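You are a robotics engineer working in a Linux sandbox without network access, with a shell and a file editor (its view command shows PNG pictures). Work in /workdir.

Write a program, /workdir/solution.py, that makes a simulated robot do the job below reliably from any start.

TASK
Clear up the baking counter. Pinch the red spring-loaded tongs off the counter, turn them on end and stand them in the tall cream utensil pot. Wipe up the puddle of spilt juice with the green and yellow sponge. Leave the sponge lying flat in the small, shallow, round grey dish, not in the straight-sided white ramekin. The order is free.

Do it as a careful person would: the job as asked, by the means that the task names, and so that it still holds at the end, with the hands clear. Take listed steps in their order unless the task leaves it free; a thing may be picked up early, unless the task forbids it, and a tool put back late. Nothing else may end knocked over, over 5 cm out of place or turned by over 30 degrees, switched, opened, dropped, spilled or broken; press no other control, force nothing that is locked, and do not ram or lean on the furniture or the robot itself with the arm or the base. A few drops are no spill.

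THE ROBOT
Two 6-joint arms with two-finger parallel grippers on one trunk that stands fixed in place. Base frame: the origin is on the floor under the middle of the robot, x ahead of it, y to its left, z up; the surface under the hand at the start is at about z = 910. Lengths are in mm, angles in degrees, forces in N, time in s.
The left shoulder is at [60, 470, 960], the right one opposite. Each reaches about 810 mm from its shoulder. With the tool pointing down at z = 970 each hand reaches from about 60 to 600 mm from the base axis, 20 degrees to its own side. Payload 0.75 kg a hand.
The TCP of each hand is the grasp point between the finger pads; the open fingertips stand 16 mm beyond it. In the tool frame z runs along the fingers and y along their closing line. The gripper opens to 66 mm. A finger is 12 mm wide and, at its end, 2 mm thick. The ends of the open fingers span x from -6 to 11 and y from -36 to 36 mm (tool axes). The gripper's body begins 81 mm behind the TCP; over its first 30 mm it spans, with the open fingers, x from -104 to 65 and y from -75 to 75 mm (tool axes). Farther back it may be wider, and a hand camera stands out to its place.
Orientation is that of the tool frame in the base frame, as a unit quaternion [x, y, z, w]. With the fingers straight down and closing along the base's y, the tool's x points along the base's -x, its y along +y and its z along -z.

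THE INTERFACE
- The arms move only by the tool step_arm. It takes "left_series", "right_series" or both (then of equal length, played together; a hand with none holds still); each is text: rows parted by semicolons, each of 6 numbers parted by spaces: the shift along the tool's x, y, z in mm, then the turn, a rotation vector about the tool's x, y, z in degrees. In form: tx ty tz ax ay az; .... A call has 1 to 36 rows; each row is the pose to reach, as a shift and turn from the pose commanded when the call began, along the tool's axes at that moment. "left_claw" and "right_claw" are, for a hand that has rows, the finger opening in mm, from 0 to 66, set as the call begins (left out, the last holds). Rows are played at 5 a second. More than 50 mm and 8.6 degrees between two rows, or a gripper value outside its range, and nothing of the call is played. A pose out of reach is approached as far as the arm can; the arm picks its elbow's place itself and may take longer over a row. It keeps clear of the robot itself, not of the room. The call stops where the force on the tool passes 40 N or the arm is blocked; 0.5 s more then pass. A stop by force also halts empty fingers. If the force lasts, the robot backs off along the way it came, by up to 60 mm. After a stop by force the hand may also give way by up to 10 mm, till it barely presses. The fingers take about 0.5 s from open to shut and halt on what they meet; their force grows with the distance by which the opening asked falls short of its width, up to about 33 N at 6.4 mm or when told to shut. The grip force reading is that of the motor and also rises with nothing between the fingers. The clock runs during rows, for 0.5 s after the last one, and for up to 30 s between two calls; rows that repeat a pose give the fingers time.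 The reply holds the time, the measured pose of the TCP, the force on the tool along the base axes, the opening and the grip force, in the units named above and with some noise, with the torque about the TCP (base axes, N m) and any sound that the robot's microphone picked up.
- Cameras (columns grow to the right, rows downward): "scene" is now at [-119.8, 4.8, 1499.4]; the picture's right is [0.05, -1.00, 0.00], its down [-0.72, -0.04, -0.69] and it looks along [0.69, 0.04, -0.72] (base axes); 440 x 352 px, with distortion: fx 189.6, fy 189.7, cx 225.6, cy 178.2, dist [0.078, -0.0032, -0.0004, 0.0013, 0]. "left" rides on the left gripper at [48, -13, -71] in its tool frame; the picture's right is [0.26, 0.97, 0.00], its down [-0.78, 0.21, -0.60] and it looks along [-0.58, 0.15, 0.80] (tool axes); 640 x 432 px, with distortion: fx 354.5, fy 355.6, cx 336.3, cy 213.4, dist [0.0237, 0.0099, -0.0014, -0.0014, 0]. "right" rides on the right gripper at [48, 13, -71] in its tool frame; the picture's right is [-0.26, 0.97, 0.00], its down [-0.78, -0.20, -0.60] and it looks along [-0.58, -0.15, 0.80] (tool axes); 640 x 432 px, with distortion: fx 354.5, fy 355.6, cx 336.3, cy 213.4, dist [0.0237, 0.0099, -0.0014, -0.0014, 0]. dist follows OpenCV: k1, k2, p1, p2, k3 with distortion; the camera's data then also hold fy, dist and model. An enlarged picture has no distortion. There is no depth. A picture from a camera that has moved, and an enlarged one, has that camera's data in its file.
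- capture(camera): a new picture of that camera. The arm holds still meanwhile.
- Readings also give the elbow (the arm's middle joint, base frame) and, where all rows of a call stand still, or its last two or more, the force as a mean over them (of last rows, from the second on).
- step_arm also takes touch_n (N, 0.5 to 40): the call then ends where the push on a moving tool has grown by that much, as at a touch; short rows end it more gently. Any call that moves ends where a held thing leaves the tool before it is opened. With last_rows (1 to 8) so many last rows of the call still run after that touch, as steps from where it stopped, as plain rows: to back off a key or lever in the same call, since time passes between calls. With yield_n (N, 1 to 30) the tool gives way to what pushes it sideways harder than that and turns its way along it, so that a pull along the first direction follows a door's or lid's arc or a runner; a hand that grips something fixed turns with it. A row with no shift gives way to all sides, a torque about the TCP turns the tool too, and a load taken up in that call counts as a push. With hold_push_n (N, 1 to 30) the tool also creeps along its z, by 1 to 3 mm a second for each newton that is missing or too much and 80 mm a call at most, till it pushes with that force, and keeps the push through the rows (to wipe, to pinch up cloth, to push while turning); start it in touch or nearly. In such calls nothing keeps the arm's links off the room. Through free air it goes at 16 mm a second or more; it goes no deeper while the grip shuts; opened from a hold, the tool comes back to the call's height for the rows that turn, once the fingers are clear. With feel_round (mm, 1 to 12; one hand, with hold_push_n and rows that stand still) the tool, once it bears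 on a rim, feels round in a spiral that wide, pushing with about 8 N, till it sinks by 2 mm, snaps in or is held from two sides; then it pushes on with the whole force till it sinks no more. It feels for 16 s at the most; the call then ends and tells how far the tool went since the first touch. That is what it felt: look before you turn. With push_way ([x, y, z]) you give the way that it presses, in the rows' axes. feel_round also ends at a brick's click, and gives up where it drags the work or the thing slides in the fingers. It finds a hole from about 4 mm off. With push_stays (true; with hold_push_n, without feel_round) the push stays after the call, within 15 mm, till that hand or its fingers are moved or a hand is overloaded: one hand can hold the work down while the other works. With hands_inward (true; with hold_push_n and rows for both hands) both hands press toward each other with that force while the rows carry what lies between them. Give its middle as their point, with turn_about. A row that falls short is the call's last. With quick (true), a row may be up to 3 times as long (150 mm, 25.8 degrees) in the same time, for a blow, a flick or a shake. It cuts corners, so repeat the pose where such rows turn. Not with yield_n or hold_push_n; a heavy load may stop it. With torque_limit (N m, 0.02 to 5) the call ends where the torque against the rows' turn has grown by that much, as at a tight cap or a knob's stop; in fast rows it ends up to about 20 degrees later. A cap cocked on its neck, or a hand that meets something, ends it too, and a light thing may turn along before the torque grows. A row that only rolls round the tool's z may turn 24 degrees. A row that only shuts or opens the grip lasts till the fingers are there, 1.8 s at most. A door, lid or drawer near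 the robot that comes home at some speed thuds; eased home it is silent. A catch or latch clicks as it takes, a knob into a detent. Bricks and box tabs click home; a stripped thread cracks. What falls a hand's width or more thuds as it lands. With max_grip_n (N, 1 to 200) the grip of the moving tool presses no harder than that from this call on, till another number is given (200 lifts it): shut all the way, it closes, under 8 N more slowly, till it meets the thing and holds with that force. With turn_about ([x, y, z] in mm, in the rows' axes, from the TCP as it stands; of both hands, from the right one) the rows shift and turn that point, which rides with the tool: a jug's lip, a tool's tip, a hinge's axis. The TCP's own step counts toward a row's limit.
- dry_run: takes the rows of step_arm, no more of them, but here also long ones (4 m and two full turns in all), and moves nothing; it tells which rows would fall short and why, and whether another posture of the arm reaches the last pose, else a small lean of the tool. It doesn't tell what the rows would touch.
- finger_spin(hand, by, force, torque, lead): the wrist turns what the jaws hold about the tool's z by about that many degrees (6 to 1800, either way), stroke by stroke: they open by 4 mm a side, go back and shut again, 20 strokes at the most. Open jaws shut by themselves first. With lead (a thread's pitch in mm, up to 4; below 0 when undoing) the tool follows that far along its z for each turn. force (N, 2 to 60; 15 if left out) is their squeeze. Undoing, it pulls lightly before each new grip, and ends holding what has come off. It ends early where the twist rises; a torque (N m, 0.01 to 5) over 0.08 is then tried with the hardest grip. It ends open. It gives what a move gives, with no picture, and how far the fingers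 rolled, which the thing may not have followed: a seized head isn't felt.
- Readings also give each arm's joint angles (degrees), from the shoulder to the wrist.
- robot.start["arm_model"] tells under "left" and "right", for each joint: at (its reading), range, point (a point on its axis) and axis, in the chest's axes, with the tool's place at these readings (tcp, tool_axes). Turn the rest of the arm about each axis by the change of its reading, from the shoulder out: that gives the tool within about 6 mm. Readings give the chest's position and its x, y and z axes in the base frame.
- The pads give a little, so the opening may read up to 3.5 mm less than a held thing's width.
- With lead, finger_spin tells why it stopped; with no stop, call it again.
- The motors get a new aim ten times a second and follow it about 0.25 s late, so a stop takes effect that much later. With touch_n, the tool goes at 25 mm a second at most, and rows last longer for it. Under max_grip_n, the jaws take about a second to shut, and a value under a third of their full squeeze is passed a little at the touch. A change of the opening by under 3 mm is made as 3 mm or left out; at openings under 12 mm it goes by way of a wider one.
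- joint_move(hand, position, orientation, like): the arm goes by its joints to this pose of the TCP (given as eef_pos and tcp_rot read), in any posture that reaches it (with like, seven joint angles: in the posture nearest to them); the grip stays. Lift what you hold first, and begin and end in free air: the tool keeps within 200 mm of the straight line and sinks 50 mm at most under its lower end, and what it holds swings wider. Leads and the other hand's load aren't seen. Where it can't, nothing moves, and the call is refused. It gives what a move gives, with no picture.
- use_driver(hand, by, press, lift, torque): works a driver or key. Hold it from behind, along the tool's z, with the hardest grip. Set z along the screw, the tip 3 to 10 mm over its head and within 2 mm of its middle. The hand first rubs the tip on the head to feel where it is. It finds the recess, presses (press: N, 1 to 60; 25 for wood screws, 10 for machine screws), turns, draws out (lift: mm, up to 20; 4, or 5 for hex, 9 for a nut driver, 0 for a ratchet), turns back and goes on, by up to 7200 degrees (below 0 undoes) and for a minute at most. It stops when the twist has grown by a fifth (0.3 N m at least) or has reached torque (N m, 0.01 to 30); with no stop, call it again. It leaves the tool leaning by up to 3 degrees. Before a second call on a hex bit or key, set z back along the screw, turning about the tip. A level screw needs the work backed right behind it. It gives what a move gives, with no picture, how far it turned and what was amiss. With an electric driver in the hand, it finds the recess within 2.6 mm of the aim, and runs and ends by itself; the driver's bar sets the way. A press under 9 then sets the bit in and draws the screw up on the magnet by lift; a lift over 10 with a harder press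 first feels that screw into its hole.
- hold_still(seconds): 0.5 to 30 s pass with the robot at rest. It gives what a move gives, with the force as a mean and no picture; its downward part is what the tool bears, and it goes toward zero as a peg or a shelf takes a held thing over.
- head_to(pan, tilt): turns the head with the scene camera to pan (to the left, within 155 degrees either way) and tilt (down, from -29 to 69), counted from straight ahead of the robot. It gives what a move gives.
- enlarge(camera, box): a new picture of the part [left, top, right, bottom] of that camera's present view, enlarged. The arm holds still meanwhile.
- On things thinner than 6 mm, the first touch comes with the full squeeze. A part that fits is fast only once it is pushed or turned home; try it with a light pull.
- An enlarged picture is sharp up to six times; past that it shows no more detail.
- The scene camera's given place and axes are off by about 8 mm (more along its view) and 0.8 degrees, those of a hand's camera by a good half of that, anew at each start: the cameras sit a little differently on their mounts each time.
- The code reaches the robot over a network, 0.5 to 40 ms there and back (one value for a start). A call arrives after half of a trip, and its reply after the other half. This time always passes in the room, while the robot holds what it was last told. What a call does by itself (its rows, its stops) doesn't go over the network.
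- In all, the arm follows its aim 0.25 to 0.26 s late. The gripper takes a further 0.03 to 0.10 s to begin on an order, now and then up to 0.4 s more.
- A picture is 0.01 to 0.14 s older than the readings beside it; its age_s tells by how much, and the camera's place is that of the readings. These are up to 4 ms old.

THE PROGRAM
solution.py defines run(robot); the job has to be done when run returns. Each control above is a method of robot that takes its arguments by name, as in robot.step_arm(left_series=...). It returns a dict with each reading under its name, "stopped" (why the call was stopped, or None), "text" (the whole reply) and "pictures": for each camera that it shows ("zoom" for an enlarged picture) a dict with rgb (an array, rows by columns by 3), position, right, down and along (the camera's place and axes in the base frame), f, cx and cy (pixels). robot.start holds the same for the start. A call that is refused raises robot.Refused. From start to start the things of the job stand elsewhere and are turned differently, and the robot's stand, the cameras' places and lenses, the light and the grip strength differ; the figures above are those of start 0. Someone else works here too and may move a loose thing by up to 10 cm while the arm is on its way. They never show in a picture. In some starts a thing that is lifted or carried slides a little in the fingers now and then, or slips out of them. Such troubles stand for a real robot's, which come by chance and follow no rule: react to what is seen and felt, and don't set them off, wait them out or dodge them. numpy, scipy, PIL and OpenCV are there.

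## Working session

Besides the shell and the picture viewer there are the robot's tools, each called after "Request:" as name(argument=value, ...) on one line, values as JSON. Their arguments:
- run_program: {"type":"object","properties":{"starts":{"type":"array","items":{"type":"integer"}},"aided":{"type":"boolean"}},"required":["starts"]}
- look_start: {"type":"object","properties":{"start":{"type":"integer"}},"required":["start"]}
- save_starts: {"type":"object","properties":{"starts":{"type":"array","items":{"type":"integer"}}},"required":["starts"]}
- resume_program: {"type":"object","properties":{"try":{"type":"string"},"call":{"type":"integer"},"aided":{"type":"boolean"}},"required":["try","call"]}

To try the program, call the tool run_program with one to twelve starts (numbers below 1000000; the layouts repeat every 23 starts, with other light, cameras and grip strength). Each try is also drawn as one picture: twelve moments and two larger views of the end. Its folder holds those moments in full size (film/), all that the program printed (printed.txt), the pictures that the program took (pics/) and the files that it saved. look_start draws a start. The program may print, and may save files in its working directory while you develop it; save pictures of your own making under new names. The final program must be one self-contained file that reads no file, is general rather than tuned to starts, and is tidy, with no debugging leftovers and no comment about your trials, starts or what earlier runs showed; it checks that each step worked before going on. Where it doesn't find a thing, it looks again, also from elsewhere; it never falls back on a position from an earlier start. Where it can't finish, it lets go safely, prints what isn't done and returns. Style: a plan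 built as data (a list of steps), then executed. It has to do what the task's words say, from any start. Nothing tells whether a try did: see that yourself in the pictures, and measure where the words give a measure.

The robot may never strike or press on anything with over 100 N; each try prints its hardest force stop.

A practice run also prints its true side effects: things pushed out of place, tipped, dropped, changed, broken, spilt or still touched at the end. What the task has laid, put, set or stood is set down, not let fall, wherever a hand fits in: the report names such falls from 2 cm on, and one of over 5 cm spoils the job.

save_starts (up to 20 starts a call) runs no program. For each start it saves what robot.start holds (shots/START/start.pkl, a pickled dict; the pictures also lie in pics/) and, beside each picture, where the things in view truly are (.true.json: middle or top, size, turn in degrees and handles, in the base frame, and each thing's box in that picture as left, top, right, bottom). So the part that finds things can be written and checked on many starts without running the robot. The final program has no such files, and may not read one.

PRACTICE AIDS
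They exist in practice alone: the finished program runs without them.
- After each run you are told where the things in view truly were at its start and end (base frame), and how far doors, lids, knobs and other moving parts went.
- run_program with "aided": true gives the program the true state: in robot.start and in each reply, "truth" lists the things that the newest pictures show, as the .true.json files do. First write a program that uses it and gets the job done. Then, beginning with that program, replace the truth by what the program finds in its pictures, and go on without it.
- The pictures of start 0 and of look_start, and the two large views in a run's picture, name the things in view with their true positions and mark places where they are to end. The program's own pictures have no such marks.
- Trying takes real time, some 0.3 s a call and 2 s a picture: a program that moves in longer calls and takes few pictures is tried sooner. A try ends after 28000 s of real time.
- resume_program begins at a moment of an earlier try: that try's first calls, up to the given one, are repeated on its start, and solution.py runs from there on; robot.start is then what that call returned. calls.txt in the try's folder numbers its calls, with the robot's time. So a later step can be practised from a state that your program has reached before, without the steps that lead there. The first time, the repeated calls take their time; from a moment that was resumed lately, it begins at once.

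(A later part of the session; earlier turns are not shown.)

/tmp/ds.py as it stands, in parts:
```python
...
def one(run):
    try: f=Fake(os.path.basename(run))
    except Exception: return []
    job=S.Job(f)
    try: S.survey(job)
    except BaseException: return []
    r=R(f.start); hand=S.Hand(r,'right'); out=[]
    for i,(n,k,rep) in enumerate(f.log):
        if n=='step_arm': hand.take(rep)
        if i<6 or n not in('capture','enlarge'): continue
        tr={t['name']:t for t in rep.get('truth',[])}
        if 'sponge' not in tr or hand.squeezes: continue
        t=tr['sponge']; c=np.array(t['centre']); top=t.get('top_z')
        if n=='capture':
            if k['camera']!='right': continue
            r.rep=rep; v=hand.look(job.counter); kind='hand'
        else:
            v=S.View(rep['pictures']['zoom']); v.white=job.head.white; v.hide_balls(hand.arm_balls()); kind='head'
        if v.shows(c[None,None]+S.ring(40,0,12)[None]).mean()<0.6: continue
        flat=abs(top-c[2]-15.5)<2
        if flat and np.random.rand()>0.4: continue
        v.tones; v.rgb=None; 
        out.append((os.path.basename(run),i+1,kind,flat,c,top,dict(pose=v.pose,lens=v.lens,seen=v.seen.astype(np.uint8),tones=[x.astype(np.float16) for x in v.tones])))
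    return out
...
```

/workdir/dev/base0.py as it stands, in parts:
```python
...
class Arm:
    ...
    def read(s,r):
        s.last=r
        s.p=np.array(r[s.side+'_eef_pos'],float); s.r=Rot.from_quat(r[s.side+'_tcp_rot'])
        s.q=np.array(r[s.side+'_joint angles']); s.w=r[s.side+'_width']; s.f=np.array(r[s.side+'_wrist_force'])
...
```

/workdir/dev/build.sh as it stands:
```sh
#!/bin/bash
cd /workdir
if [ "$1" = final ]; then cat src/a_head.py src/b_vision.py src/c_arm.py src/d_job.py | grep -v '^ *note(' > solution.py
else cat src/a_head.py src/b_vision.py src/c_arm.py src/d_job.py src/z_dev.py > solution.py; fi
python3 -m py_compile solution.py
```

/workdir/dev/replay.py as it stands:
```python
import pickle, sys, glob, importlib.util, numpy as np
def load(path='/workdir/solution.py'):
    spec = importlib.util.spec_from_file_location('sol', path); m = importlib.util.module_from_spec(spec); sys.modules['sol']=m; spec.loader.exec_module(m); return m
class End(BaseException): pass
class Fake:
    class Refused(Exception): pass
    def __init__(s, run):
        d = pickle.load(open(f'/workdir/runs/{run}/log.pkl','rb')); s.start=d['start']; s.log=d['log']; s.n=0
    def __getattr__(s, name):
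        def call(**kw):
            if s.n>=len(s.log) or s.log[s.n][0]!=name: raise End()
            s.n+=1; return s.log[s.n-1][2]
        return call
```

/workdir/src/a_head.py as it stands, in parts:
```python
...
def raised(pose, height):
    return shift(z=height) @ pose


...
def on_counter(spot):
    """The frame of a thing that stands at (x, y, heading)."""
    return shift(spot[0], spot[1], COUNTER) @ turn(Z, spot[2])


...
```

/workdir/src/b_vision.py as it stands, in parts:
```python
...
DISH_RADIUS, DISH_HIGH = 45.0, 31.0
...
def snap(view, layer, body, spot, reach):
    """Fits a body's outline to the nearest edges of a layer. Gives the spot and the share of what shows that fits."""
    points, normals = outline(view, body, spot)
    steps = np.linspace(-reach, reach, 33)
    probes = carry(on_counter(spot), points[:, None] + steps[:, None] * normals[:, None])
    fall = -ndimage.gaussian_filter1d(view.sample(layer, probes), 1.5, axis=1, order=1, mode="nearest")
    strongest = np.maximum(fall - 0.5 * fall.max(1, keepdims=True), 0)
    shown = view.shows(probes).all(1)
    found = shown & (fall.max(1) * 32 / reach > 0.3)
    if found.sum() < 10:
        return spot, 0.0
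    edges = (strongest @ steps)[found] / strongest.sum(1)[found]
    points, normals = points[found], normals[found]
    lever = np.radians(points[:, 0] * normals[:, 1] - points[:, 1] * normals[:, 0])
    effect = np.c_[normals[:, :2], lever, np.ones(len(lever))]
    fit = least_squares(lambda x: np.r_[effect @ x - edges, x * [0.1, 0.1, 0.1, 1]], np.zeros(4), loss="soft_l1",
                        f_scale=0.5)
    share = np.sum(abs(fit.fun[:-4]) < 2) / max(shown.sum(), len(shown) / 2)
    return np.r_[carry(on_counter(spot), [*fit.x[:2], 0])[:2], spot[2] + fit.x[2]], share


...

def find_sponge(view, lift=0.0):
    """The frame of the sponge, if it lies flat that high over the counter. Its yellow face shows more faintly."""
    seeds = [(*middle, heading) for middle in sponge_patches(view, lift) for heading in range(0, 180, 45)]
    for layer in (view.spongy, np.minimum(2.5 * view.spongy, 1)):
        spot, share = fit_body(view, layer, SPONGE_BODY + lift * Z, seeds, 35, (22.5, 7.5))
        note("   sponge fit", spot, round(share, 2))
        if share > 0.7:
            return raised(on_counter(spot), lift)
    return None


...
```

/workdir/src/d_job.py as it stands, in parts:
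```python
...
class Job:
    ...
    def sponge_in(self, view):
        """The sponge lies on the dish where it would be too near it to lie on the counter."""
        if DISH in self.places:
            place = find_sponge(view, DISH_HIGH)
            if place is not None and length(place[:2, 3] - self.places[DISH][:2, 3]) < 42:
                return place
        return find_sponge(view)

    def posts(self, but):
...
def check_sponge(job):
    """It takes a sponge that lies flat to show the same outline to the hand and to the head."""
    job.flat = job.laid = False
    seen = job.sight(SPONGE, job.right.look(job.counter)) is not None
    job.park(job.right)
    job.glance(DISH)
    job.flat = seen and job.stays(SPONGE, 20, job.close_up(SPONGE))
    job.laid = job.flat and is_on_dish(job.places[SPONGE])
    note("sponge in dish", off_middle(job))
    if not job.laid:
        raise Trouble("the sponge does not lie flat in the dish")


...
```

```bash
cd /workdir; sed -i 's/v.tones; v.rgb=None; /v.tones/' /tmp/ds.py; time python3 /tmp/ds.py && ls -la /tmp/ds.pkl && time python3 /tmp/ev.py
```

```text
Counter({('head', False): 102, ('hand', False): 76, ('hand', True): 59, ('head', True): 52})
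-rw-r--r-- 1 agent agent 427930311 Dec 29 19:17 /tmp/ds.pkl
head flat counter 15
[[0.83, 0.81, 0.97, 1.0], [0.84, 0.81, 0.98, 1.0], [0.85, 0.82, 0.99, 1.0], [0.96, 0.94, 1.0, 1.0]]
head flat on dish 37
[[0.69, 0.62, 0.75, 0.85], [0.82, 0.78, 0.88, 0.91], [0.85, 0.84, 0.94, 0.94], [0.94, 0.93, 1.0, 1.0]]
hand flat counter 32
[[0.78, 0.8, 0.84, 1.0], [0.97, 0.91, 0.95, 1.0], [0.98, 0.98, 1.0, 1.0], [1.0, 1.0, 1.0, 1.0]]
hand flat on dish 27
[[0.79, 0.79, 0.81, 0.82], [0.84, 0.84, 0.84, 0.84], [0.94, 0.89, 0.92, 0.93], [0.99, 0.98, 1.0, 1.0]]
022_start6 24 hand 999.0 1025.0 strict (0.38, 0.36, 0.44, 0.52) (0.39, 0.39, 0.4, 0.46) loose 0.38 0.4
023_start3 25 hand 990.0 1017.0 strict (0.35, 0.34, 0.4, 0.41) (0.42, 0.41, 0.41, 0.41) loose 0.35 0.42
023_start4 24 hand 987.0 1013.0 strict (0.38, 0.37, 0.46, 0.49) (0.43, 0.43, 0.47, 0.49) loose 0.38 0.41
023_start6 24 hand 940.0 970.0 strict (0.84, 0.82, 0.86, 0.86) (0.88, 0.79, 1.0, 1.0) loose 0.78 0.85
027_start9 58 hand 957.0 977.0 strict (0.4, 0.42, 0.43, 0.44) (0.85, 0.85, 0.96, 0.99) loose 0.42 0.94
027_start9 60 head 957.0 977.0 strict (0.62, 0.64, 0.75, 0.75) (0.78, 0.76, 0.9, 0.96) loose 0.67 0.79
029_start0 60 hand 973.0 1004.0 strict (0.5, 0.5, 0.55, 0.56) (0.55, 0.55, 0.57, 0.57) loose 0.39 0.47
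029_start0 62 head 942.0 975.0 strict (0.32, 0.31, 0.35, 0.36) (0.33, 0.31, 0.33, 0.35) loose 0.32 0.33
029_start0 65 head 942.0 975.0 strict (0.32, 0.31, 0.33, 0.35) (0.32, 0.33, 0.35, 0.38) loose 0.31 0.32
029_start0 66 head 942.0 975.0 strict (0.35, 0.35, 0.37, 0.4) (0.38, 0.34, 0.38, 0.43) loose 0.39 0.4
029_start0 70 hand 942.0 975.0 strict (0.4, 0.39, 0.42, 0.43) (0.46, 0.46, 0.47, 0.54) loose 0.46 0.44
029_start0 72 hand 942.0 975.0 strict (0.72, 0.7, 0.74, 0.78) (0.38, 0.38, 0.4, 0.46) loose 0.66 0.37
029_start0 73 head 942.0 975.0 strict (0.31, 0.31, 0.33, 0.36) (0.33, 0.35, 0.35, 0.37) loose 0.32 0.36
029_start0 77 head 942.0 975.0 strict (0.31, 0.31, 0.33, 0.35) (0.32, 0.31, 0.33, 0.36) loose 0.33 0.32
029_start0 78 head 942.0 975.0 strict (0.39, 0.38, 0.44, 0.46) (0.38, 0.35, 0.4, 0.44) loose 0.41 0.41
029_start0 82 hand 942.0 975.0 strict (0.46, 0.43, 0.49, 0.49) (0.46, 0.43, 0.47, 0.54) loose 0.46 0.44
029_start0 84 hand 942.0 975.0 strict (0.72, 0.73, 0.73, 0.8) (0.37, 0.4, 0.45, 0.49) loose 0.72 0.38
029_start0 85 head 942.0 975.0 strict (0.32, 0.32, 0.33, 0.36) (0.35, 0.33, 0.35, 0.38) loose 0.32 0.36
029_start0 89 head 942.0 975.0 strict (0.31, 0.31, 0.32, 0.36) (0.32, 0.32, 0.35, 0.38) loose 0.31 0.32
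029_start0 90 head 942.0 975.0 strict (0.34, 0.35, 0.37, 0.38) (0.36, 0.34, 0.38, 0.43) loose 0.42 0.41
029_start0 94 hand 942.0 975.0 strict (0.39, 0.39, 0.4, 0.42) (0.46, 0.44, 0.47, 0.54) loose 0.44 0.42
029_start0 96 hand 942.0 975.0 strict (0.71, 0.73, 0.73, 0.78) (0.38, 0.38, 0.4, 0.45) loose 0.71 0.29
029_start0 97 head 942.0 975.0 strict (0.33, 0.33, 0.35, 0.38) (0.37, 0.34, 0.37, 0.37) loose 0.33 0.37
029_start0 101 head 942.0 975.0 strict (0.31, 0.31, 0.32, 0.33) (0.31, 0.31, 0.33, 0.36) loose 0.31 0.33
029_start0 102 head 942.0 975.0 strict (0.35, 0.35, 0.37, 0.38) (0.34, 0.37, 0.41, 0.49) loose 0.39 0.4
029_start0 106 hand 942.0 975.0 strict (0.39, 0.39, 0.4, 0.42) (0.46, 0.46, 0.47, 0.53) loose 0.44 0.42
029_start0 108 hand 942.0 975.0 strict (0.73, 0.73, 0.73, 0.78) (0.39, 0.35, 0.41, 0.45) loose 0.73 0.36
029_start0 110 head 942.0 975.0 strict (0.31, 0.31, 0.33, 0.35) (0.32, 0.32, 0.35, 0.36) loose 0.29 0.33
029_start0 113 head 942.0 975.0 strict (0.31, 0.31, 0.33, 0.35) (0.31, 0.29, 0.33, 0.36) loose 0.29 0.32
029_start0 114 head 942.0 975.0 strict (0.4, 0.4, 0.44, 0.46) (0.38, 0.37, 0.43, 0.49) loose 0.42 0.41
029_start0 118 hand 942.0 975.0 strict (0.39, 0.39, 0.43, 0.44) (0.46, 0.44, 0.47, 0.53) loose 0.44 0.42
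029_start0 120 hand 942.0 975.0 strict (0.73, 0.73, 0.73, 0.78) (0.4, 0.4, 0.43, 0.45) loose 0.73 0.29
029_start0 121 head 942.0 975.0 strict (0.31, 0.29, 0.32, 0.35) (0.36, 0.34, 0.38, 0.38) loose 0.33 0.38
029_start0 125 head 942.0 975.0 strict (0.31, 0.31, 0.33, 0.35) (0.32, 0.31, 0.33, 0.36) loose 0.31 0.32
029_start0 126 head 942.0 975.0 strict (0.35, 0.35, 0.37, 0.38) (0.36, 0.37, 0.41, 0.49) loose 0.39 0.41
029_start0 130 hand 942.0 975.0 strict (0.39, 0.39, 0.42, 0.43) (0.46, 0.44, 0.47, 0.54) loose 0.44 0.42
029_start0 132 hand 942.0 975.0 strict (0.73, 0.73, 0.76, 0.76) (0.38, 0.38, 0.43, 0.45) loose 0.73 0.27
029_start0 133 head 942.0 975.0 strict (0.32, 0.31, 0.35, 0.38) (0.33, 0.33, 0.35, 0.36) loose 0.32 0.36
029_start0 137 head 942.0 975.0 strict (0.31, 0.31, 0.33, 0.35) (0.31, 0.31, 0.33, 0.35) loose 0.31 0.31
029_start0 138 head 942.0 975.0 strict (0.34, 0.35, 0.37, 0.38) (0.38, 0.35, 0.38, 0.44) loose 0.39 0.4
029_start0 142 hand 942.0 975.0 strict (0.39, 0.39, 0.42, 0.43) (0.44, 0.44, 0.47, 0.54) loose 0.44 0.42
029_start0 144 hand 942.0 975.0 strict (0.73, 0.73, 0.76, 0.76) (0.38, 0.38, 0.43, 0.45) loose 0.73 0.3
029_start0 145 head 942.0 975.0 strict (0.31, 0.31, 0.33, 0.35) (0.34, 0.36, 0.38, 0.39) loose 0.35 0.36
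029_start0 149 head 942.0 975.0 strict (0.31, 0.31, 0.35, 0.36) (0.32, 0.33, 0.35, 0.38) loose 0.31 0.32
029_start0 150 head 942.0 975.0 strict (0.35, 0.35, 0.37, 0.38) (0.34, 0.39, 0.41, 0.49) loose 0.41 0.42
029_start0 154 hand 942.0 975.0 strict (0.39, 0.39, 0.42, 0.43) (0.47, 0.46, 0.47, 0.54) loose 0.47 0.46
029_start0 156 hand 942.0 975.0 strict (0.72, 0.73, 0.73, 0.8) (0.37, 0.37, 0.37, 0.45) loose 0.72 0.35
029_start0 158 head 942.0 975.0 strict (0.33, 0.33, 0.35, 0.36) (0.32, 0.32, 0.35, 0.35) loose 0.29 0.33
029_start0 161 head 942.0 975.0 strict (0.31, 0.31, 0.33, 0.35) (0.32, 0.31, 0.33, 0.36) loose 0.31 0.32
029_start0 162 head 942.0 975.0 strict (0.39, 0.38, 0.44, 0.46) (0.36, 0.37, 0.41, 0.45) loose 0.39 0.4
029_start0 166 hand 942.0 975.0 strict (0.4, 0.39, 0.44, 0.44) (0.46, 0.46, 0.47, 0.54) loose 0.46 0.43
029_start0 168 hand 942.0 975.0 strict (0.73, 0.73, 0.76, 0.76) (0.38, 0.38, 0.43, 0.45) loose 0.73 0.36
029_start0 169 head 942.0 975.0 strict (0.31, 0.31, 0.33, 0.35) (0.35, 0.35, 0.38, 0.38) loose 0.33 0.36
029_start0 173 head 942.0 975.0 strict (0.32, 0.32, 0.33, 0.36) (0.32, 0.31, 0.33, 0.36) loose 0.29 0.32
029_start0 174 head 942.0 975.0 strict (0.35, 0.35, 0.37, 0.38) (0.34, 0.39, 0.41, 0.49) loose 0.39 0.41
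029_start0 178 hand 942.0 975.0 strict (0.43, 0.44, 0.46, 0.49) (0.46, 0.44, 0.47, 0.54) loose 0.44 0.43
029_start0 180 hand 942.0 975.0 strict (0.73, 0.73, 0.76, 0.76) (0.41, 0.38, 0.43, 0.45) loose 0.73 0.38
029_start0 181 head 942.0 975.0 strict (0.31, 0.29, 0.32, 0.33) (0.35, 0.36, 0.38, 0.38) loose 0.34 0.37
029_start0 185 head 942.0 975.0 strict (0.32, 0.31, 0.33, 0.36) (0.33, 0.32, 0.35, 0.36) loose 0.31 0.32
029_start0 186 head 942.0 975.0 strict (0.35, 0.35, 0.37, 0.4) (0.38, 0.34, 0.38, 0.43) loose 0.41 0.4
029_start0 190 hand 942.0 975.0 strict (0.46, 0.43, 0.44, 0.49) (0.46, 0.46, 0.47, 0.54) loose 0.44 0.44
029_start0 192 hand 942.0 975.0 strict (0.73, 0.73, 0.73, 0.78) (0.38, 0.42, 0.42, 0.49) loose 0.7 0.35
029_start0 193 head 942.0 975.0 strict (0.32, 0.31, 0.35, 0.36) (0.36, 0.34, 0.38, 0.39) loose 0.34 0.38
029_start0 197 head 942.0 975.0 strict (0.31, 0.31, 0.33, 0.35) (0.32, 0.31, 0.35, 0.35) loose 0.29 0.33
029_start0 198 head 942.0 975.0 strict (0.39, 0.38, 0.42, 0.46) (0.34, 0.37, 0.41, 0.49) loose 0.41 0.42
029_start0 202 hand 942.0 975.0 strict (0.4, 0.39, 0.42, 0.43) (0.46, 0.46, 0.47, 0.54) loose 0.46 0.44
029_start0 204 hand 942.0 975.0 strict (0.73, 0.73, 0.76, 0.76) (0.4, 0.4, 0.4, 0.45) loose 0.73 0.31
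029_start0 206 head 942.0 975.0 strict (0.33, 0.32, 0.35, 0.36) (0.33, 0.32, 0.35, 0.36) loose 0.31 0.33
029_start0 209 head 942.0 975.0 strict (0.31, 0.31, 0.35, 0.38) (0.33, 0.33, 0.35, 0.38) loose 0.31 0.32
029_start0 210 head 942.0 975.0 strict (0.34, 0.33, 0.37, 0.38) (0.36, 0.34, 0.38, 0.43) loose 0.41 0.4
029_start0 214 hand 942.0 975.0 strict (0.39, 0.39, 0.42, 0.43) (0.47, 0.44, 0.47, 0.53) loose 0.46 0.44
029_start0 216 hand 942.0 975.0 strict (0.73, 0.73, 0.76, 0.76) (0.38, 0.38, 0.43, 0.45) loose 0.73 0.37
029_start0 217 head 942.0 975.0 strict (0.31, 0.31, 0.33, 0.35) (0.35, 0.33, 0.36, 0.36) loose 0.31 0.36
029_start0 221 head 942.0 975.0 strict (0.32, 0.32, 0.32, 0.32) (0.33, 0.32, 0.33, 0.36) loose 0.31 0.31
029_start0 222 head 942.0 975.0 strict (0.35, 0.35, 0.37, 0.4) (0.34, 0.35, 0.41, 0.49) loose 0.39 0.41
029_start0 226 hand 942.0 975.0 strict (0.39, 0.38, 0.42, 0.43) (0.46, 0.44, 0.47, 0.53) loose 0.46 0.44
029_start0 228 hand 942.0 975.0 strict (0.73, 0.73, 0.73, 0.8) (0.38, 0.38, 0.42, 0.46) loose 0.73 0.36
029_start0 229 head 942.0 975.0 strict (0.32, 0.31, 0.32, 0.35) (0.36, 0.34, 0.36, 0.39) loose 0.33 0.37
029_start0 233 head 942.0 975.0 strict (0.32, 0.29, 0.33, 0.36) (0.31, 0.31, 0.32, 0.33) loose 0.31 0.32
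029_start0 234 head 942.0 975.0 strict (0.35, 0.35, 0.37, 0.38) (0.38, 0.34, 0.36, 0.45) loose 0.41 0.41
029_start0 238 hand 942.0 975.0 strict (0.38, 0.39, 0.4, 0.42) (0.46, 0.46, 0.47, 0.54) loose 0.46 0.43
029_start0 240 hand 942.0 975.0 strict (0.72, 0.72, 0.72, 0.76) (0.38, 0.4, 0.42, 0.46) loose 0.67 0.25
029_start0 241 head 942.0 975.0 strict (0.31, 0.3, 0.31, 0.35) (0.37, 0.37, 0.38, 0.4) loose 0.35 0.38
029_start0 245 head 942.0 975.0 strict (0.32, 0.31, 0.35, 0.36) (0.33, 0.33, 0.35, 0.38) loose 0.29 0.31
029_start0 246 head 942.0 975.0 strict (0.35, 0.35, 0.37, 0.4) (0.37, 0.34, 0.34, 0.39) loose 0.4 0.41
029_start0 250 hand 942.0 975.0 strict (0.42, 0.44, 0.49, 0.51) (0.46, 0.44, 0.47, 0.54) loose 0.44 0.42
029_start0 252 hand 942.0 975.0 strict (0.72, 0.72, 0.74, 0.76) (0.4, 0.4, 0.4, 0.45) loose 0.72 0.27
029_start0 254 head 942.0 975.0 strict (0.29, 0.29, 0.33, 0.33) (0.32, 0.32, 0.35, 0.35) loose 0.31 0.32
029_start0 257 head 942.0 975.0 strict (0.31, 0.29, 0.32, 0.36) (0.31, 0.31, 0.32, 0.32) loose 0.29 0.32
029_start0 258 head 942.0 975.0 strict (0.39, 0.38, 0.42, 0.45) (0.38, 0.34, 0.36, 0.43) loose 0.39 0.4
029_start0 262 hand 942.0 975.0 strict (0.39, 0.39, 0.44, 0.44) (0.46, 0.44, 0.47, 0.54) loose 0.46 0.42
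029_start0 264 hand 942.0 975.0 strict (0.72, 0.72, 0.74, 0.76) (0.37, 0.35, 0.4, 0.42) loose 0.62 0.29
029_start0 265 head 942.0 975.0 strict (0.31, 0.31, 0.32, 0.35) (0.33, 0.34, 0.37, 0.37) loose 0.33 0.36
029_start0 269 head 942.0 975.0 strict (0.32, 0.32, 0.33, 0.35) (0.33, 0.32, 0.33, 0.35) loose 0.29 0.31
029_start0 270 head 942.0 975.0 strict (0.35, 0.35, 0.35, 0.38) (0.36, 0.39, 0.41, 0.49) loose 0.41 0.41
029_start0 274 hand 942.0 975.0 strict (0.39, 0.38, 0.42, 0.43) (0.44, 0.43, 0.49, 0.56) loose 0.44 0.43
029_start0 276 hand 942.0 975.0 strict (0.72, 0.72, 0.74, 0.78) (0.42, 0.42, 0.42, 0.46) loose 0.66 0.24
029_start0 277 head 942.0 975.0 strict (0.33, 0.32, 0.33, 0.38) (0.36, 0.34, 0.38, 0.38) loose 0.32 0.38
029_start0 281 head 942.0 975.0 strict (0.32, 0.31, 0.33, 0.36) (0.32, 0.32, 0.33, 0.36) loose 0.31 0.32
029_start0 282 head 942.0 975.0 strict (0.35, 0.35, 0.35, 0.4) (0.34, 0.35, 0.41, 0.49) loose 0.39 0.42
029_start0 286 hand 942.0 975.0 strict (0.4, 0.42, 0.44, 0.5) (0.46, 0.44, 0.47, 0.54) loose 0.44 0.44
029_start0 288 hand 942.0 975.0 strict (0.72, 0.72, 0.74, 0.78) (0.37, 0.37, 0.37, 0.43) loose 0.67 0.37
029_start0 289 head 942.0 975.0 strict (0.31, 0.31, 0.33, 0.35) (0.36, 0.34, 0.38, 0.38) loose 0.34 0.38
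029_start0 293 head 942.0 975.0 strict (0.31, 0.31, 0.33, 0.35) (0.31, 0.31, 0.33, 0.35) loose 0.31 0.32
029_start0 294 head 942.0 975.0 strict (0.35, 0.35, 0.37, 0.4) (0.37, 0.34, 0.34, 0.39) loose 0.39 0.41
029_start0 298 hand 942.0 975.0 strict (0.43, 0.43, 0.49, 0.5) (0.46, 0.46, 0.47, 0.54) loose 0.46 0.46
029_start0 300 hand 942.0 975.0 strict (0.72, 0.73, 0.73, 0.73) (0.37, 0.43, 0.43, 0.52) loose 0.72 0.35
029_start0 302 head 942.0 975.0 strict (0.32, 0.31, 0.33, 0.35) (0.33, 0.32, 0.35, 0.35) loose 0.29 0.33
029_start0 305 head 942.0 975.0 strict (0.33, 0.31, 0.33, 0.33) (0.33, 0.33, 0.35, 0.36) loose 0.29 0.32
029_start0 306 head 942.0 975.0 strict (0.35, 0.35, 0.37, 0.38) (0.34, 0.34, 0.38, 0.43) loose 0.4 0.4
029_start0 310 hand 942.0 975.0 strict (0.44, 0.44, 0.47, 0.49) (0.46, 0.46, 0.47, 0.56) loose 0.46 0.43
029_start0 312 hand 942.0 975.0 strict (0.73, 0.73, 0.76, 0.76) (0.38, 0.38, 0.4, 0.45) loose 0.73 0.3
029_start0 313 head 942.0 975.0 strict (0.32, 0.32, 0.33, 0.35) (0.33, 0.33, 0.36, 0.36) loose 0.33 0.35
029_start0 317 head 942.0 975.0 strict (0.32, 0.32, 0.33, 0.35) (0.32, 0.32, 0.33, 0.35) loose 0.28 0.32
029_start0 318 head 942.0 975.0 strict (0.35, 0.35, 0.35, 0.38) (0.32, 0.32, 0.36, 0.37) loose 0.41 0.41
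029_start0 322 hand 942.0 975.0 strict (0.43, 0.4, 0.46, 0.49) (0.46, 0.46, 0.49, 0.54) loose 0.43 0.43
029_start0 324 hand 942.0 975.0 strict (0.72, 0.72, 0.74, 0.78) (0.32, 0.23, 0.3, 0.31) loose 0.65 0.24
029_start0 325 head 942.0 975.0 strict (0.33, 0.31, 0.35, 0.38) (0.35, 0.33, 0.36, 0.36) loose 0.32 0.36
029_start0 329 head 942.0 975.0 strict (0.33, 0.31, 0.32, 0.33) (0.32, 0.31, 0.32, 0.32) loose 0.31 0.31
029_start0 330 head 942.0 975.0 strict (0.37, 0.38, 0.42, 0.46) (0.38, 0.35, 0.4, 0.44) loose 0.41 0.42
029_start0 334 hand 942.0 975.0 strict (0.4, 0.4, 0.42, 0.43) (0.46, 0.44, 0.47, 0.53) loose 0.44 0.42
029_start0 336 hand 942.0 975.0 strict (0.73, 0.73, 0.73, 0.8) (0.38, 0.38, 0.4, 0.45) loose 0.73 0.36
029_start0 337 head 942.0 975.0 strict (0.31, 0.31, 0.33, 0.36) (0.36, 0.34, 0.36, 0.39) loose 0.34 0.38
029_start0 341 head 942.0 975.0 strict (0.31, 0.31, 0.33, 0.36) (0.32, 0.32, 0.35, 0.38) loose 0.29 0.32
029_start0 342 head 942.0 975.0 strict (0.39, 0.38, 0.42, 0.46) (0.36, 0.34, 0.38, 0.43) loose 0.41 0.4
029_start0 346 hand 942.0 975.0 strict (0.39, 0.38, 0.4, 0.4) (0.46, 0.44, 0.47, 0.54) loose 0.46 0.44
029_start0 348 hand 942.0 975.0 strict (0.73, 0.73, 0.76, 0.8) (0.37, 0.38, 0.4, 0.46) loose 0.72 0.35
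029_start0 350 head 942.0 975.0 strict (0.32, 0.33, 0.35, 0.38) (0.31, 0.31, 0.33, 0.33) loose 0.31 0.33
029_start0 353 head 942.0 975.0 strict (0.31, 0.31, 0.33, 0.35) (0.31, 0.31, 0.32, 0.33) loose 0.31 0.29
029_start0 354 head 942.0 975.0 strict (0.35, 0.35, 0.37, 0.4) (0.38, 0.34, 0.38, 0.43) loose 0.42 0.4
029_start0 358 hand 942.0 975.0 strict (0.4, 0.42, 0.43, 0.44) (0.46, 0.47, 0.47, 0.54) loose 0.44 0.44
029_start0 360 hand 942.0 975.0 strict (0.73, 0.73, 0.76, 0.76) (0.4, 0.4, 0.4, 0.45) loose 0.73 0.38
029_start0 361 head 942.0 975.0 strict (0.31, 0.31, 0.33, 0.35) (0.36, 0.36, 0.36, 0.41) loose 0.34 0.38
029_start0 365 head 942.0 975.0 strict (0.32, 0.31, 0.33, 0.35) (0.33, 0.31, 0.33, 0.36) loose 0.31 0.32
029_start0 366 head 942.0 975.0 strict (0.34, 0.33, 0.35, 0.37) (0.34, 0.39, 0.41, 0.49) loose 0.41 0.4
029_start0 370 hand 942.0 975.0 strict (0.39, 0.38, 0.42, 0.43) (0.46, 0.44, 0.47, 0.53) loose 0.44 0.46
029_start0 372 hand 942.0 975.0 strict (0.72, 0.73, 0.76, 0.76) (0.37, 0.38, 0.42, 0.46) loose 0.73 0.35
029_start0 373 head 942.0 975.0 strict (0.31, 0.29, 0.32, 0.35) (0.35, 0.34, 0.38, 0.38) loose 0.32 0.38
029_start0 377 head 942.0 975.0 strict (0.32, 0.29, 0.33, 0.36) (0.33, 0.33, 0.35, 0.38) loose 0.33 0.32
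029_start0 378 head 942.0 975.0 strict (0.39, 0.37, 0.44, 0.46) (0.34, 0.35, 0.41, 0.49) loose 0.39 0.42
029_start0 382 hand 942.0 975.0 strict (0.39, 0.4, 0.42, 0.43) (0.46, 0.44, 0.47, 0.53) loose 0.44 0.42
029_start0 384 hand 942.0 975.0 strict (0.73, 0.73, 0.76, 0.76) (0.41, 0.39, 0.41, 0.46) loose 0.73 0.37
029_start0 385 head 942.0 975.0 strict (0.32, 0.32, 0.35, 0.38) (0.34, 0.34, 0.36, 0.38) loose 0.35 0.38
029_start0 389 head 942.0 975.0 strict (0.31, 0.31, 0.31, 0.36) (0.32, 0.31, 0.33, 0.35) loose 0.29 0.32
029_start0 390 head 942.0 975.0 strict (0.35, 0.35, 0.37, 0.38) (0.34, 0.37, 0.38, 0.46) loose 0.41 0.4
029_start0 394 hand 942.0 975.0 strict (0.39, 0.39, 0.43, 0.44) (0.46, 0.44, 0.47, 0.54) loose 0.44 0.44
029_start0 396 hand 942.0 975.0 strict (0.73, 0.73, 0.73, 0.78) (0.4, 0.4, 0.43, 0.45) loose 0.73 0.29
029_start0 408 head 942.0 975.0 strict (0.39, 0.37, 0.39, 0.41) (0.39, 0.4, 0.42, 0.42) loose 0.45 0.47
030_start0 54 hand 966.0 1010.0 strict (0.32, 0.31, 0.35, 0.36) (0.3, 0.3, 0.32, 0.32) loose 0.33 0.32
030_start0 55 head 966.0 1010.0 strict (0.69, 0.67, 0.76, 0.82) (0.76, 0.69, 0.83, 0.85) loose 0.65 0.72
030_start0 57 head 966.0 1010.0 strict (0.65, 0.65, 0.76, 0.82) (0.72, 0.69, 0.83, 0.86) loose 0.65 0.68
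030_start0 59 hand 966.0 1010.0 strict (0.21, 0.22, 0.22, 0.23) (0.42, 0.41, 0.41, 0.47) loose 0.31 0.31
030_start0 60 head 966.0 1010.0 strict (0.7, 0.7, 0.77, 0.82) (0.74, 0.69, 0.84, 0.86) loose 0.66 0.73
030_start0 64 hand 964.0 1008.0 strict (0.22, 0.22, 0.22, 0.22) (0.32, 0.27, 0.32, 0.32) loose 0.34 0.33
030_start0 65 head 964.0 1008.0 strict (0.66, 0.63, 0.74, 0.77) (0.56, 0.55, 0.63, 0.74) loose 0.65 0.63
030_start0 95 head 943.0 975.0 strict (0.44, 0.46, 0.46, 0.49) (0.4, 0.39, 0.44, 0.5) loose 0.43 0.4
030_start0 97 hand 943.0 975.0 strict (0.66, 0.6, 0.64, 0.67) (0.55, 0.55, 0.55, 0.55) loose 0.55 0.67
030_start0 98 head 943.0 975.0 strict (0.39, 0.38, 0.42, 0.43) (0.42, 0.41, 0.44, 0.5) loose 0.39 0.33
030_start0 100 hand 943.0 975.0 strict (0.67, 0.6, 0.65, 0.7) (0.56, 0.56, 0.56, 0.56) loose 0.65 0.61
030_start0 101 head 943.0 975.0 strict (0.43, 0.44, 0.52, 0.55) (0.43, 0.41, 0.44, 0.52) loose 0.43 0.37
030_start0 103 hand 943.0 975.0 strict (0.67, 0.63, 0.65, 0.72) (0.56, 0.56, 0.56, 0.56) loose 0.67 0.61
030_start0 104 head 943.0 975.0 strict (0.42, 0.42, 0.5, 0.55) (0.42, 0.42, 0.45, 0.51) loose 0.43 0.37
030_start0 106 hand 943.0 975.0 strict (0.64, 0.62, 0.67, 0.74) (0.58, 0.58, 0.61, 0.61) loose 0.65 0.64
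030_start13 44 head 966.0 1008.0 strict (0.64, 0.64, 0.69, 0.74) (0.62, 0.62, 0.69, 0.75) loose 0.64 0.64
030_start13 46 hand 966.0 1008.0 strict (0.58, 0.56, 0.59, 0.61) (0.79, 0.79, 0.82, 0.84) loose 0.6 0.77
030_start13 47 head 966.0 1008.0 strict (0.67, 0.64, 0.69, 0.75) (0.67, 0.66, 0.69, 0.73) loose 0.64 0.62
030_start13 49 hand 966.0 1008.0 strict (0.52, 0.46, 0.49, 0.51) (0.79, 0.79, 0.85, 0.85) loose 0.55 0.79
030_start13 50 head 966.0 1008.0 strict (0.65, 0.64, 0.68, 0.72) (0.65, 0.66, 0.69, 0.74) loose 0.64 0.65
030_start13 52 hand 966.0 1008.0 strict (0.54, 0.52, 0.57, 0.58) (0.78, 0.78, 0.8, 0.8) loose 0.58 0.78
030_start13 53 head 966.0 1008.0 strict (0.64, 0.62, 0.67, 0.74) (0.65, 0.65, 0.72, 0.76) loose 0.64 0.63
030_start13 55 hand 966.0 1008.0 strict (0.54, 0.51, 0.52, 0.54) (0.79, 0.79, 0.84, 0.87) loose 0.62 0.79
030_start9 46 head 974.0 1006.0 strict (0.49, 0.53, 0.56, 0.6) (0.43, 0.5, 0.57, 0.68) loose 0.42 0.47
030_start9 48 hand 974.0 1006.0 strict (0.37, 0.37, 0.37, 0.39) (0.54, 0.54, 0.54, 0.54) loose 0.46 0.54
030_start9 50 hand 974.0 1006.0 strict (0.39, 0.41, 0.41, 0.43) (0.39, 0.41, 0.41, 0.43) loose 0.49 0.46
030_start9 56 head 942.0 975.0 strict (0.33, 0.35, 0.39, 0.4) (0.39, 0.38, 0.42, 0.44) loose 0.32 0.38
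030_start9 59 head 942.0 975.0 strict (0.31, 0.31, 0.36, 0.4) (0.4, 0.38, 0.4, 0.42) loose 0.31 0.42
030_start9 60 head 942.0 975.0 strict (0.36, 0.35, 0.38, 0.38) (0.39, 0.38, 0.4, 0.44) loose 0.33 0.4
030_start9 64 hand 942.0 975.0 strict (0.34, 0.36, 0.38, 0.39) (0.41, 0.4, 0.45, 0.51) loose 0.32 0.42
real	1m49.609s
user	3m13.551s
sys	0m14.223s

real	0m42.199s
user	1m23.126s
sys	0m0.274s
```

```bash
cd /workdir; rm /tmp/ds.pkl; sed -i 's/share = np.sum(abs(fit.fun\[:-4\]) < 2) /share = np.sum(abs(fit.fun[:-4]) < 2.5) /' src/b_vision.py; sed -i 's/job.flat = seen and job.stays(SPONGE, 20, job.close_up(SPONGE))/job.flat = seen and job.stays(SPONGE, 15, job.close_up(SPONGE))/' src/d_job.py; bash dev/build.sh; python3 /tmp/r4.py | cut -c1-50 | awk '{print $1,$2,$3,$4}' | tr '\n' ' '; grep -h -A4 "sponge in dish" runs/02[89]*/printed.txt | head -0; for d in runs/02[89]_*; do grep -B12 "sponge in dish" $d/printed.txt | grep "find sponge" | sed 's/.*moved//' | tr '\n' ' '; done; cat dev/s.sh
```

```text
027_start10 [0.97, '|', 0.97] 027_start11 [1.0, '|', 0.97] 027_start12 [0.96, '|', 0.97] 027_start13 [0.97, '|', 1.0] 027_start4 [0.99, '|', 0.96] 027_start7 [1.0, '|', 0.97] 027_start8 [0.96, '|', 0.97] 027_start9 [0.94, '|', 1.0] 028_start12 [0.97, '|', 0.99] 028_start14 [0.93, '|', 1.0] 028_start15 [0.9, '|', 0.97] 028_start16 [1.0, '|', 1.0] 028_start17 [0.97, '|', 0.99] 028_start18 [1.0, '|', 0.99] 029_start0 [0.76, '|'] [-0. 029_start19 [0.99, '|', 0.96] 029_start20 [0.97, '|', 0.99] 029_start21 [0.97, '|', 0.99] 029_start22 [0.99, '|', 0.99] 029_start24 [0.89, '|', 1.0] 029_start25 [0.94, '|', 0.96] 029_start26 [0.97, '|', 0.99]  4.3  1.9  7.1  2.7  5.9  2.8  9.4  0.8  4.4  0.7  2.8  0.5  3.1  0.5  5.1  2.3  6.9  3.1  2.0  2.6  2.1  1.7  5.7  2.1  5.0  2.8 #!/bin/bash
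# short summary of a batch: dev/s.sh RUNNO
for d in $(ls -d /workdir/runs/$1_start* | sort -V); do echo "## $(basename $d)"; grep -h 'Could not\|Not done\|Traceback\|Error\|sound\|heard\|held tongs\|held sponge\|wiped:\|sponge in dish\|plan \|cleared' $d/printed.txt | cut -c1-${2:-110} | tr -s ' ' | tr '\n' '|' ; echo; done
```

```bash
cd /workdir; python3 - <<'E'
p='src/b_vision.py'; s=open(p).read()
s=s.replace("def find_sponge(view, lift=0.0):","def find_sponge(view, lift=0.0, least=0.55):").replace("        if share > 0.7:\n            return raised(on_counter(spot), lift)","        if share > least:\n            return raised(on_counter(spot), lift)")
open(p,'w').write(s)
p='src/d_job.py'; s=open(p).read()
s=s.replace("place = find_sponge(view, DISH_HIGH)","place = find_sponge(view, DISH_HIGH, least=0.72)").replace("        return find_sponge(view)\n","        return find_sponge(view, least=0.72)\n")
open(p,'w').write(s)
E
bash dev/build.sh; cp -r src dev/src_backup_2
```

```text
(no output)
```

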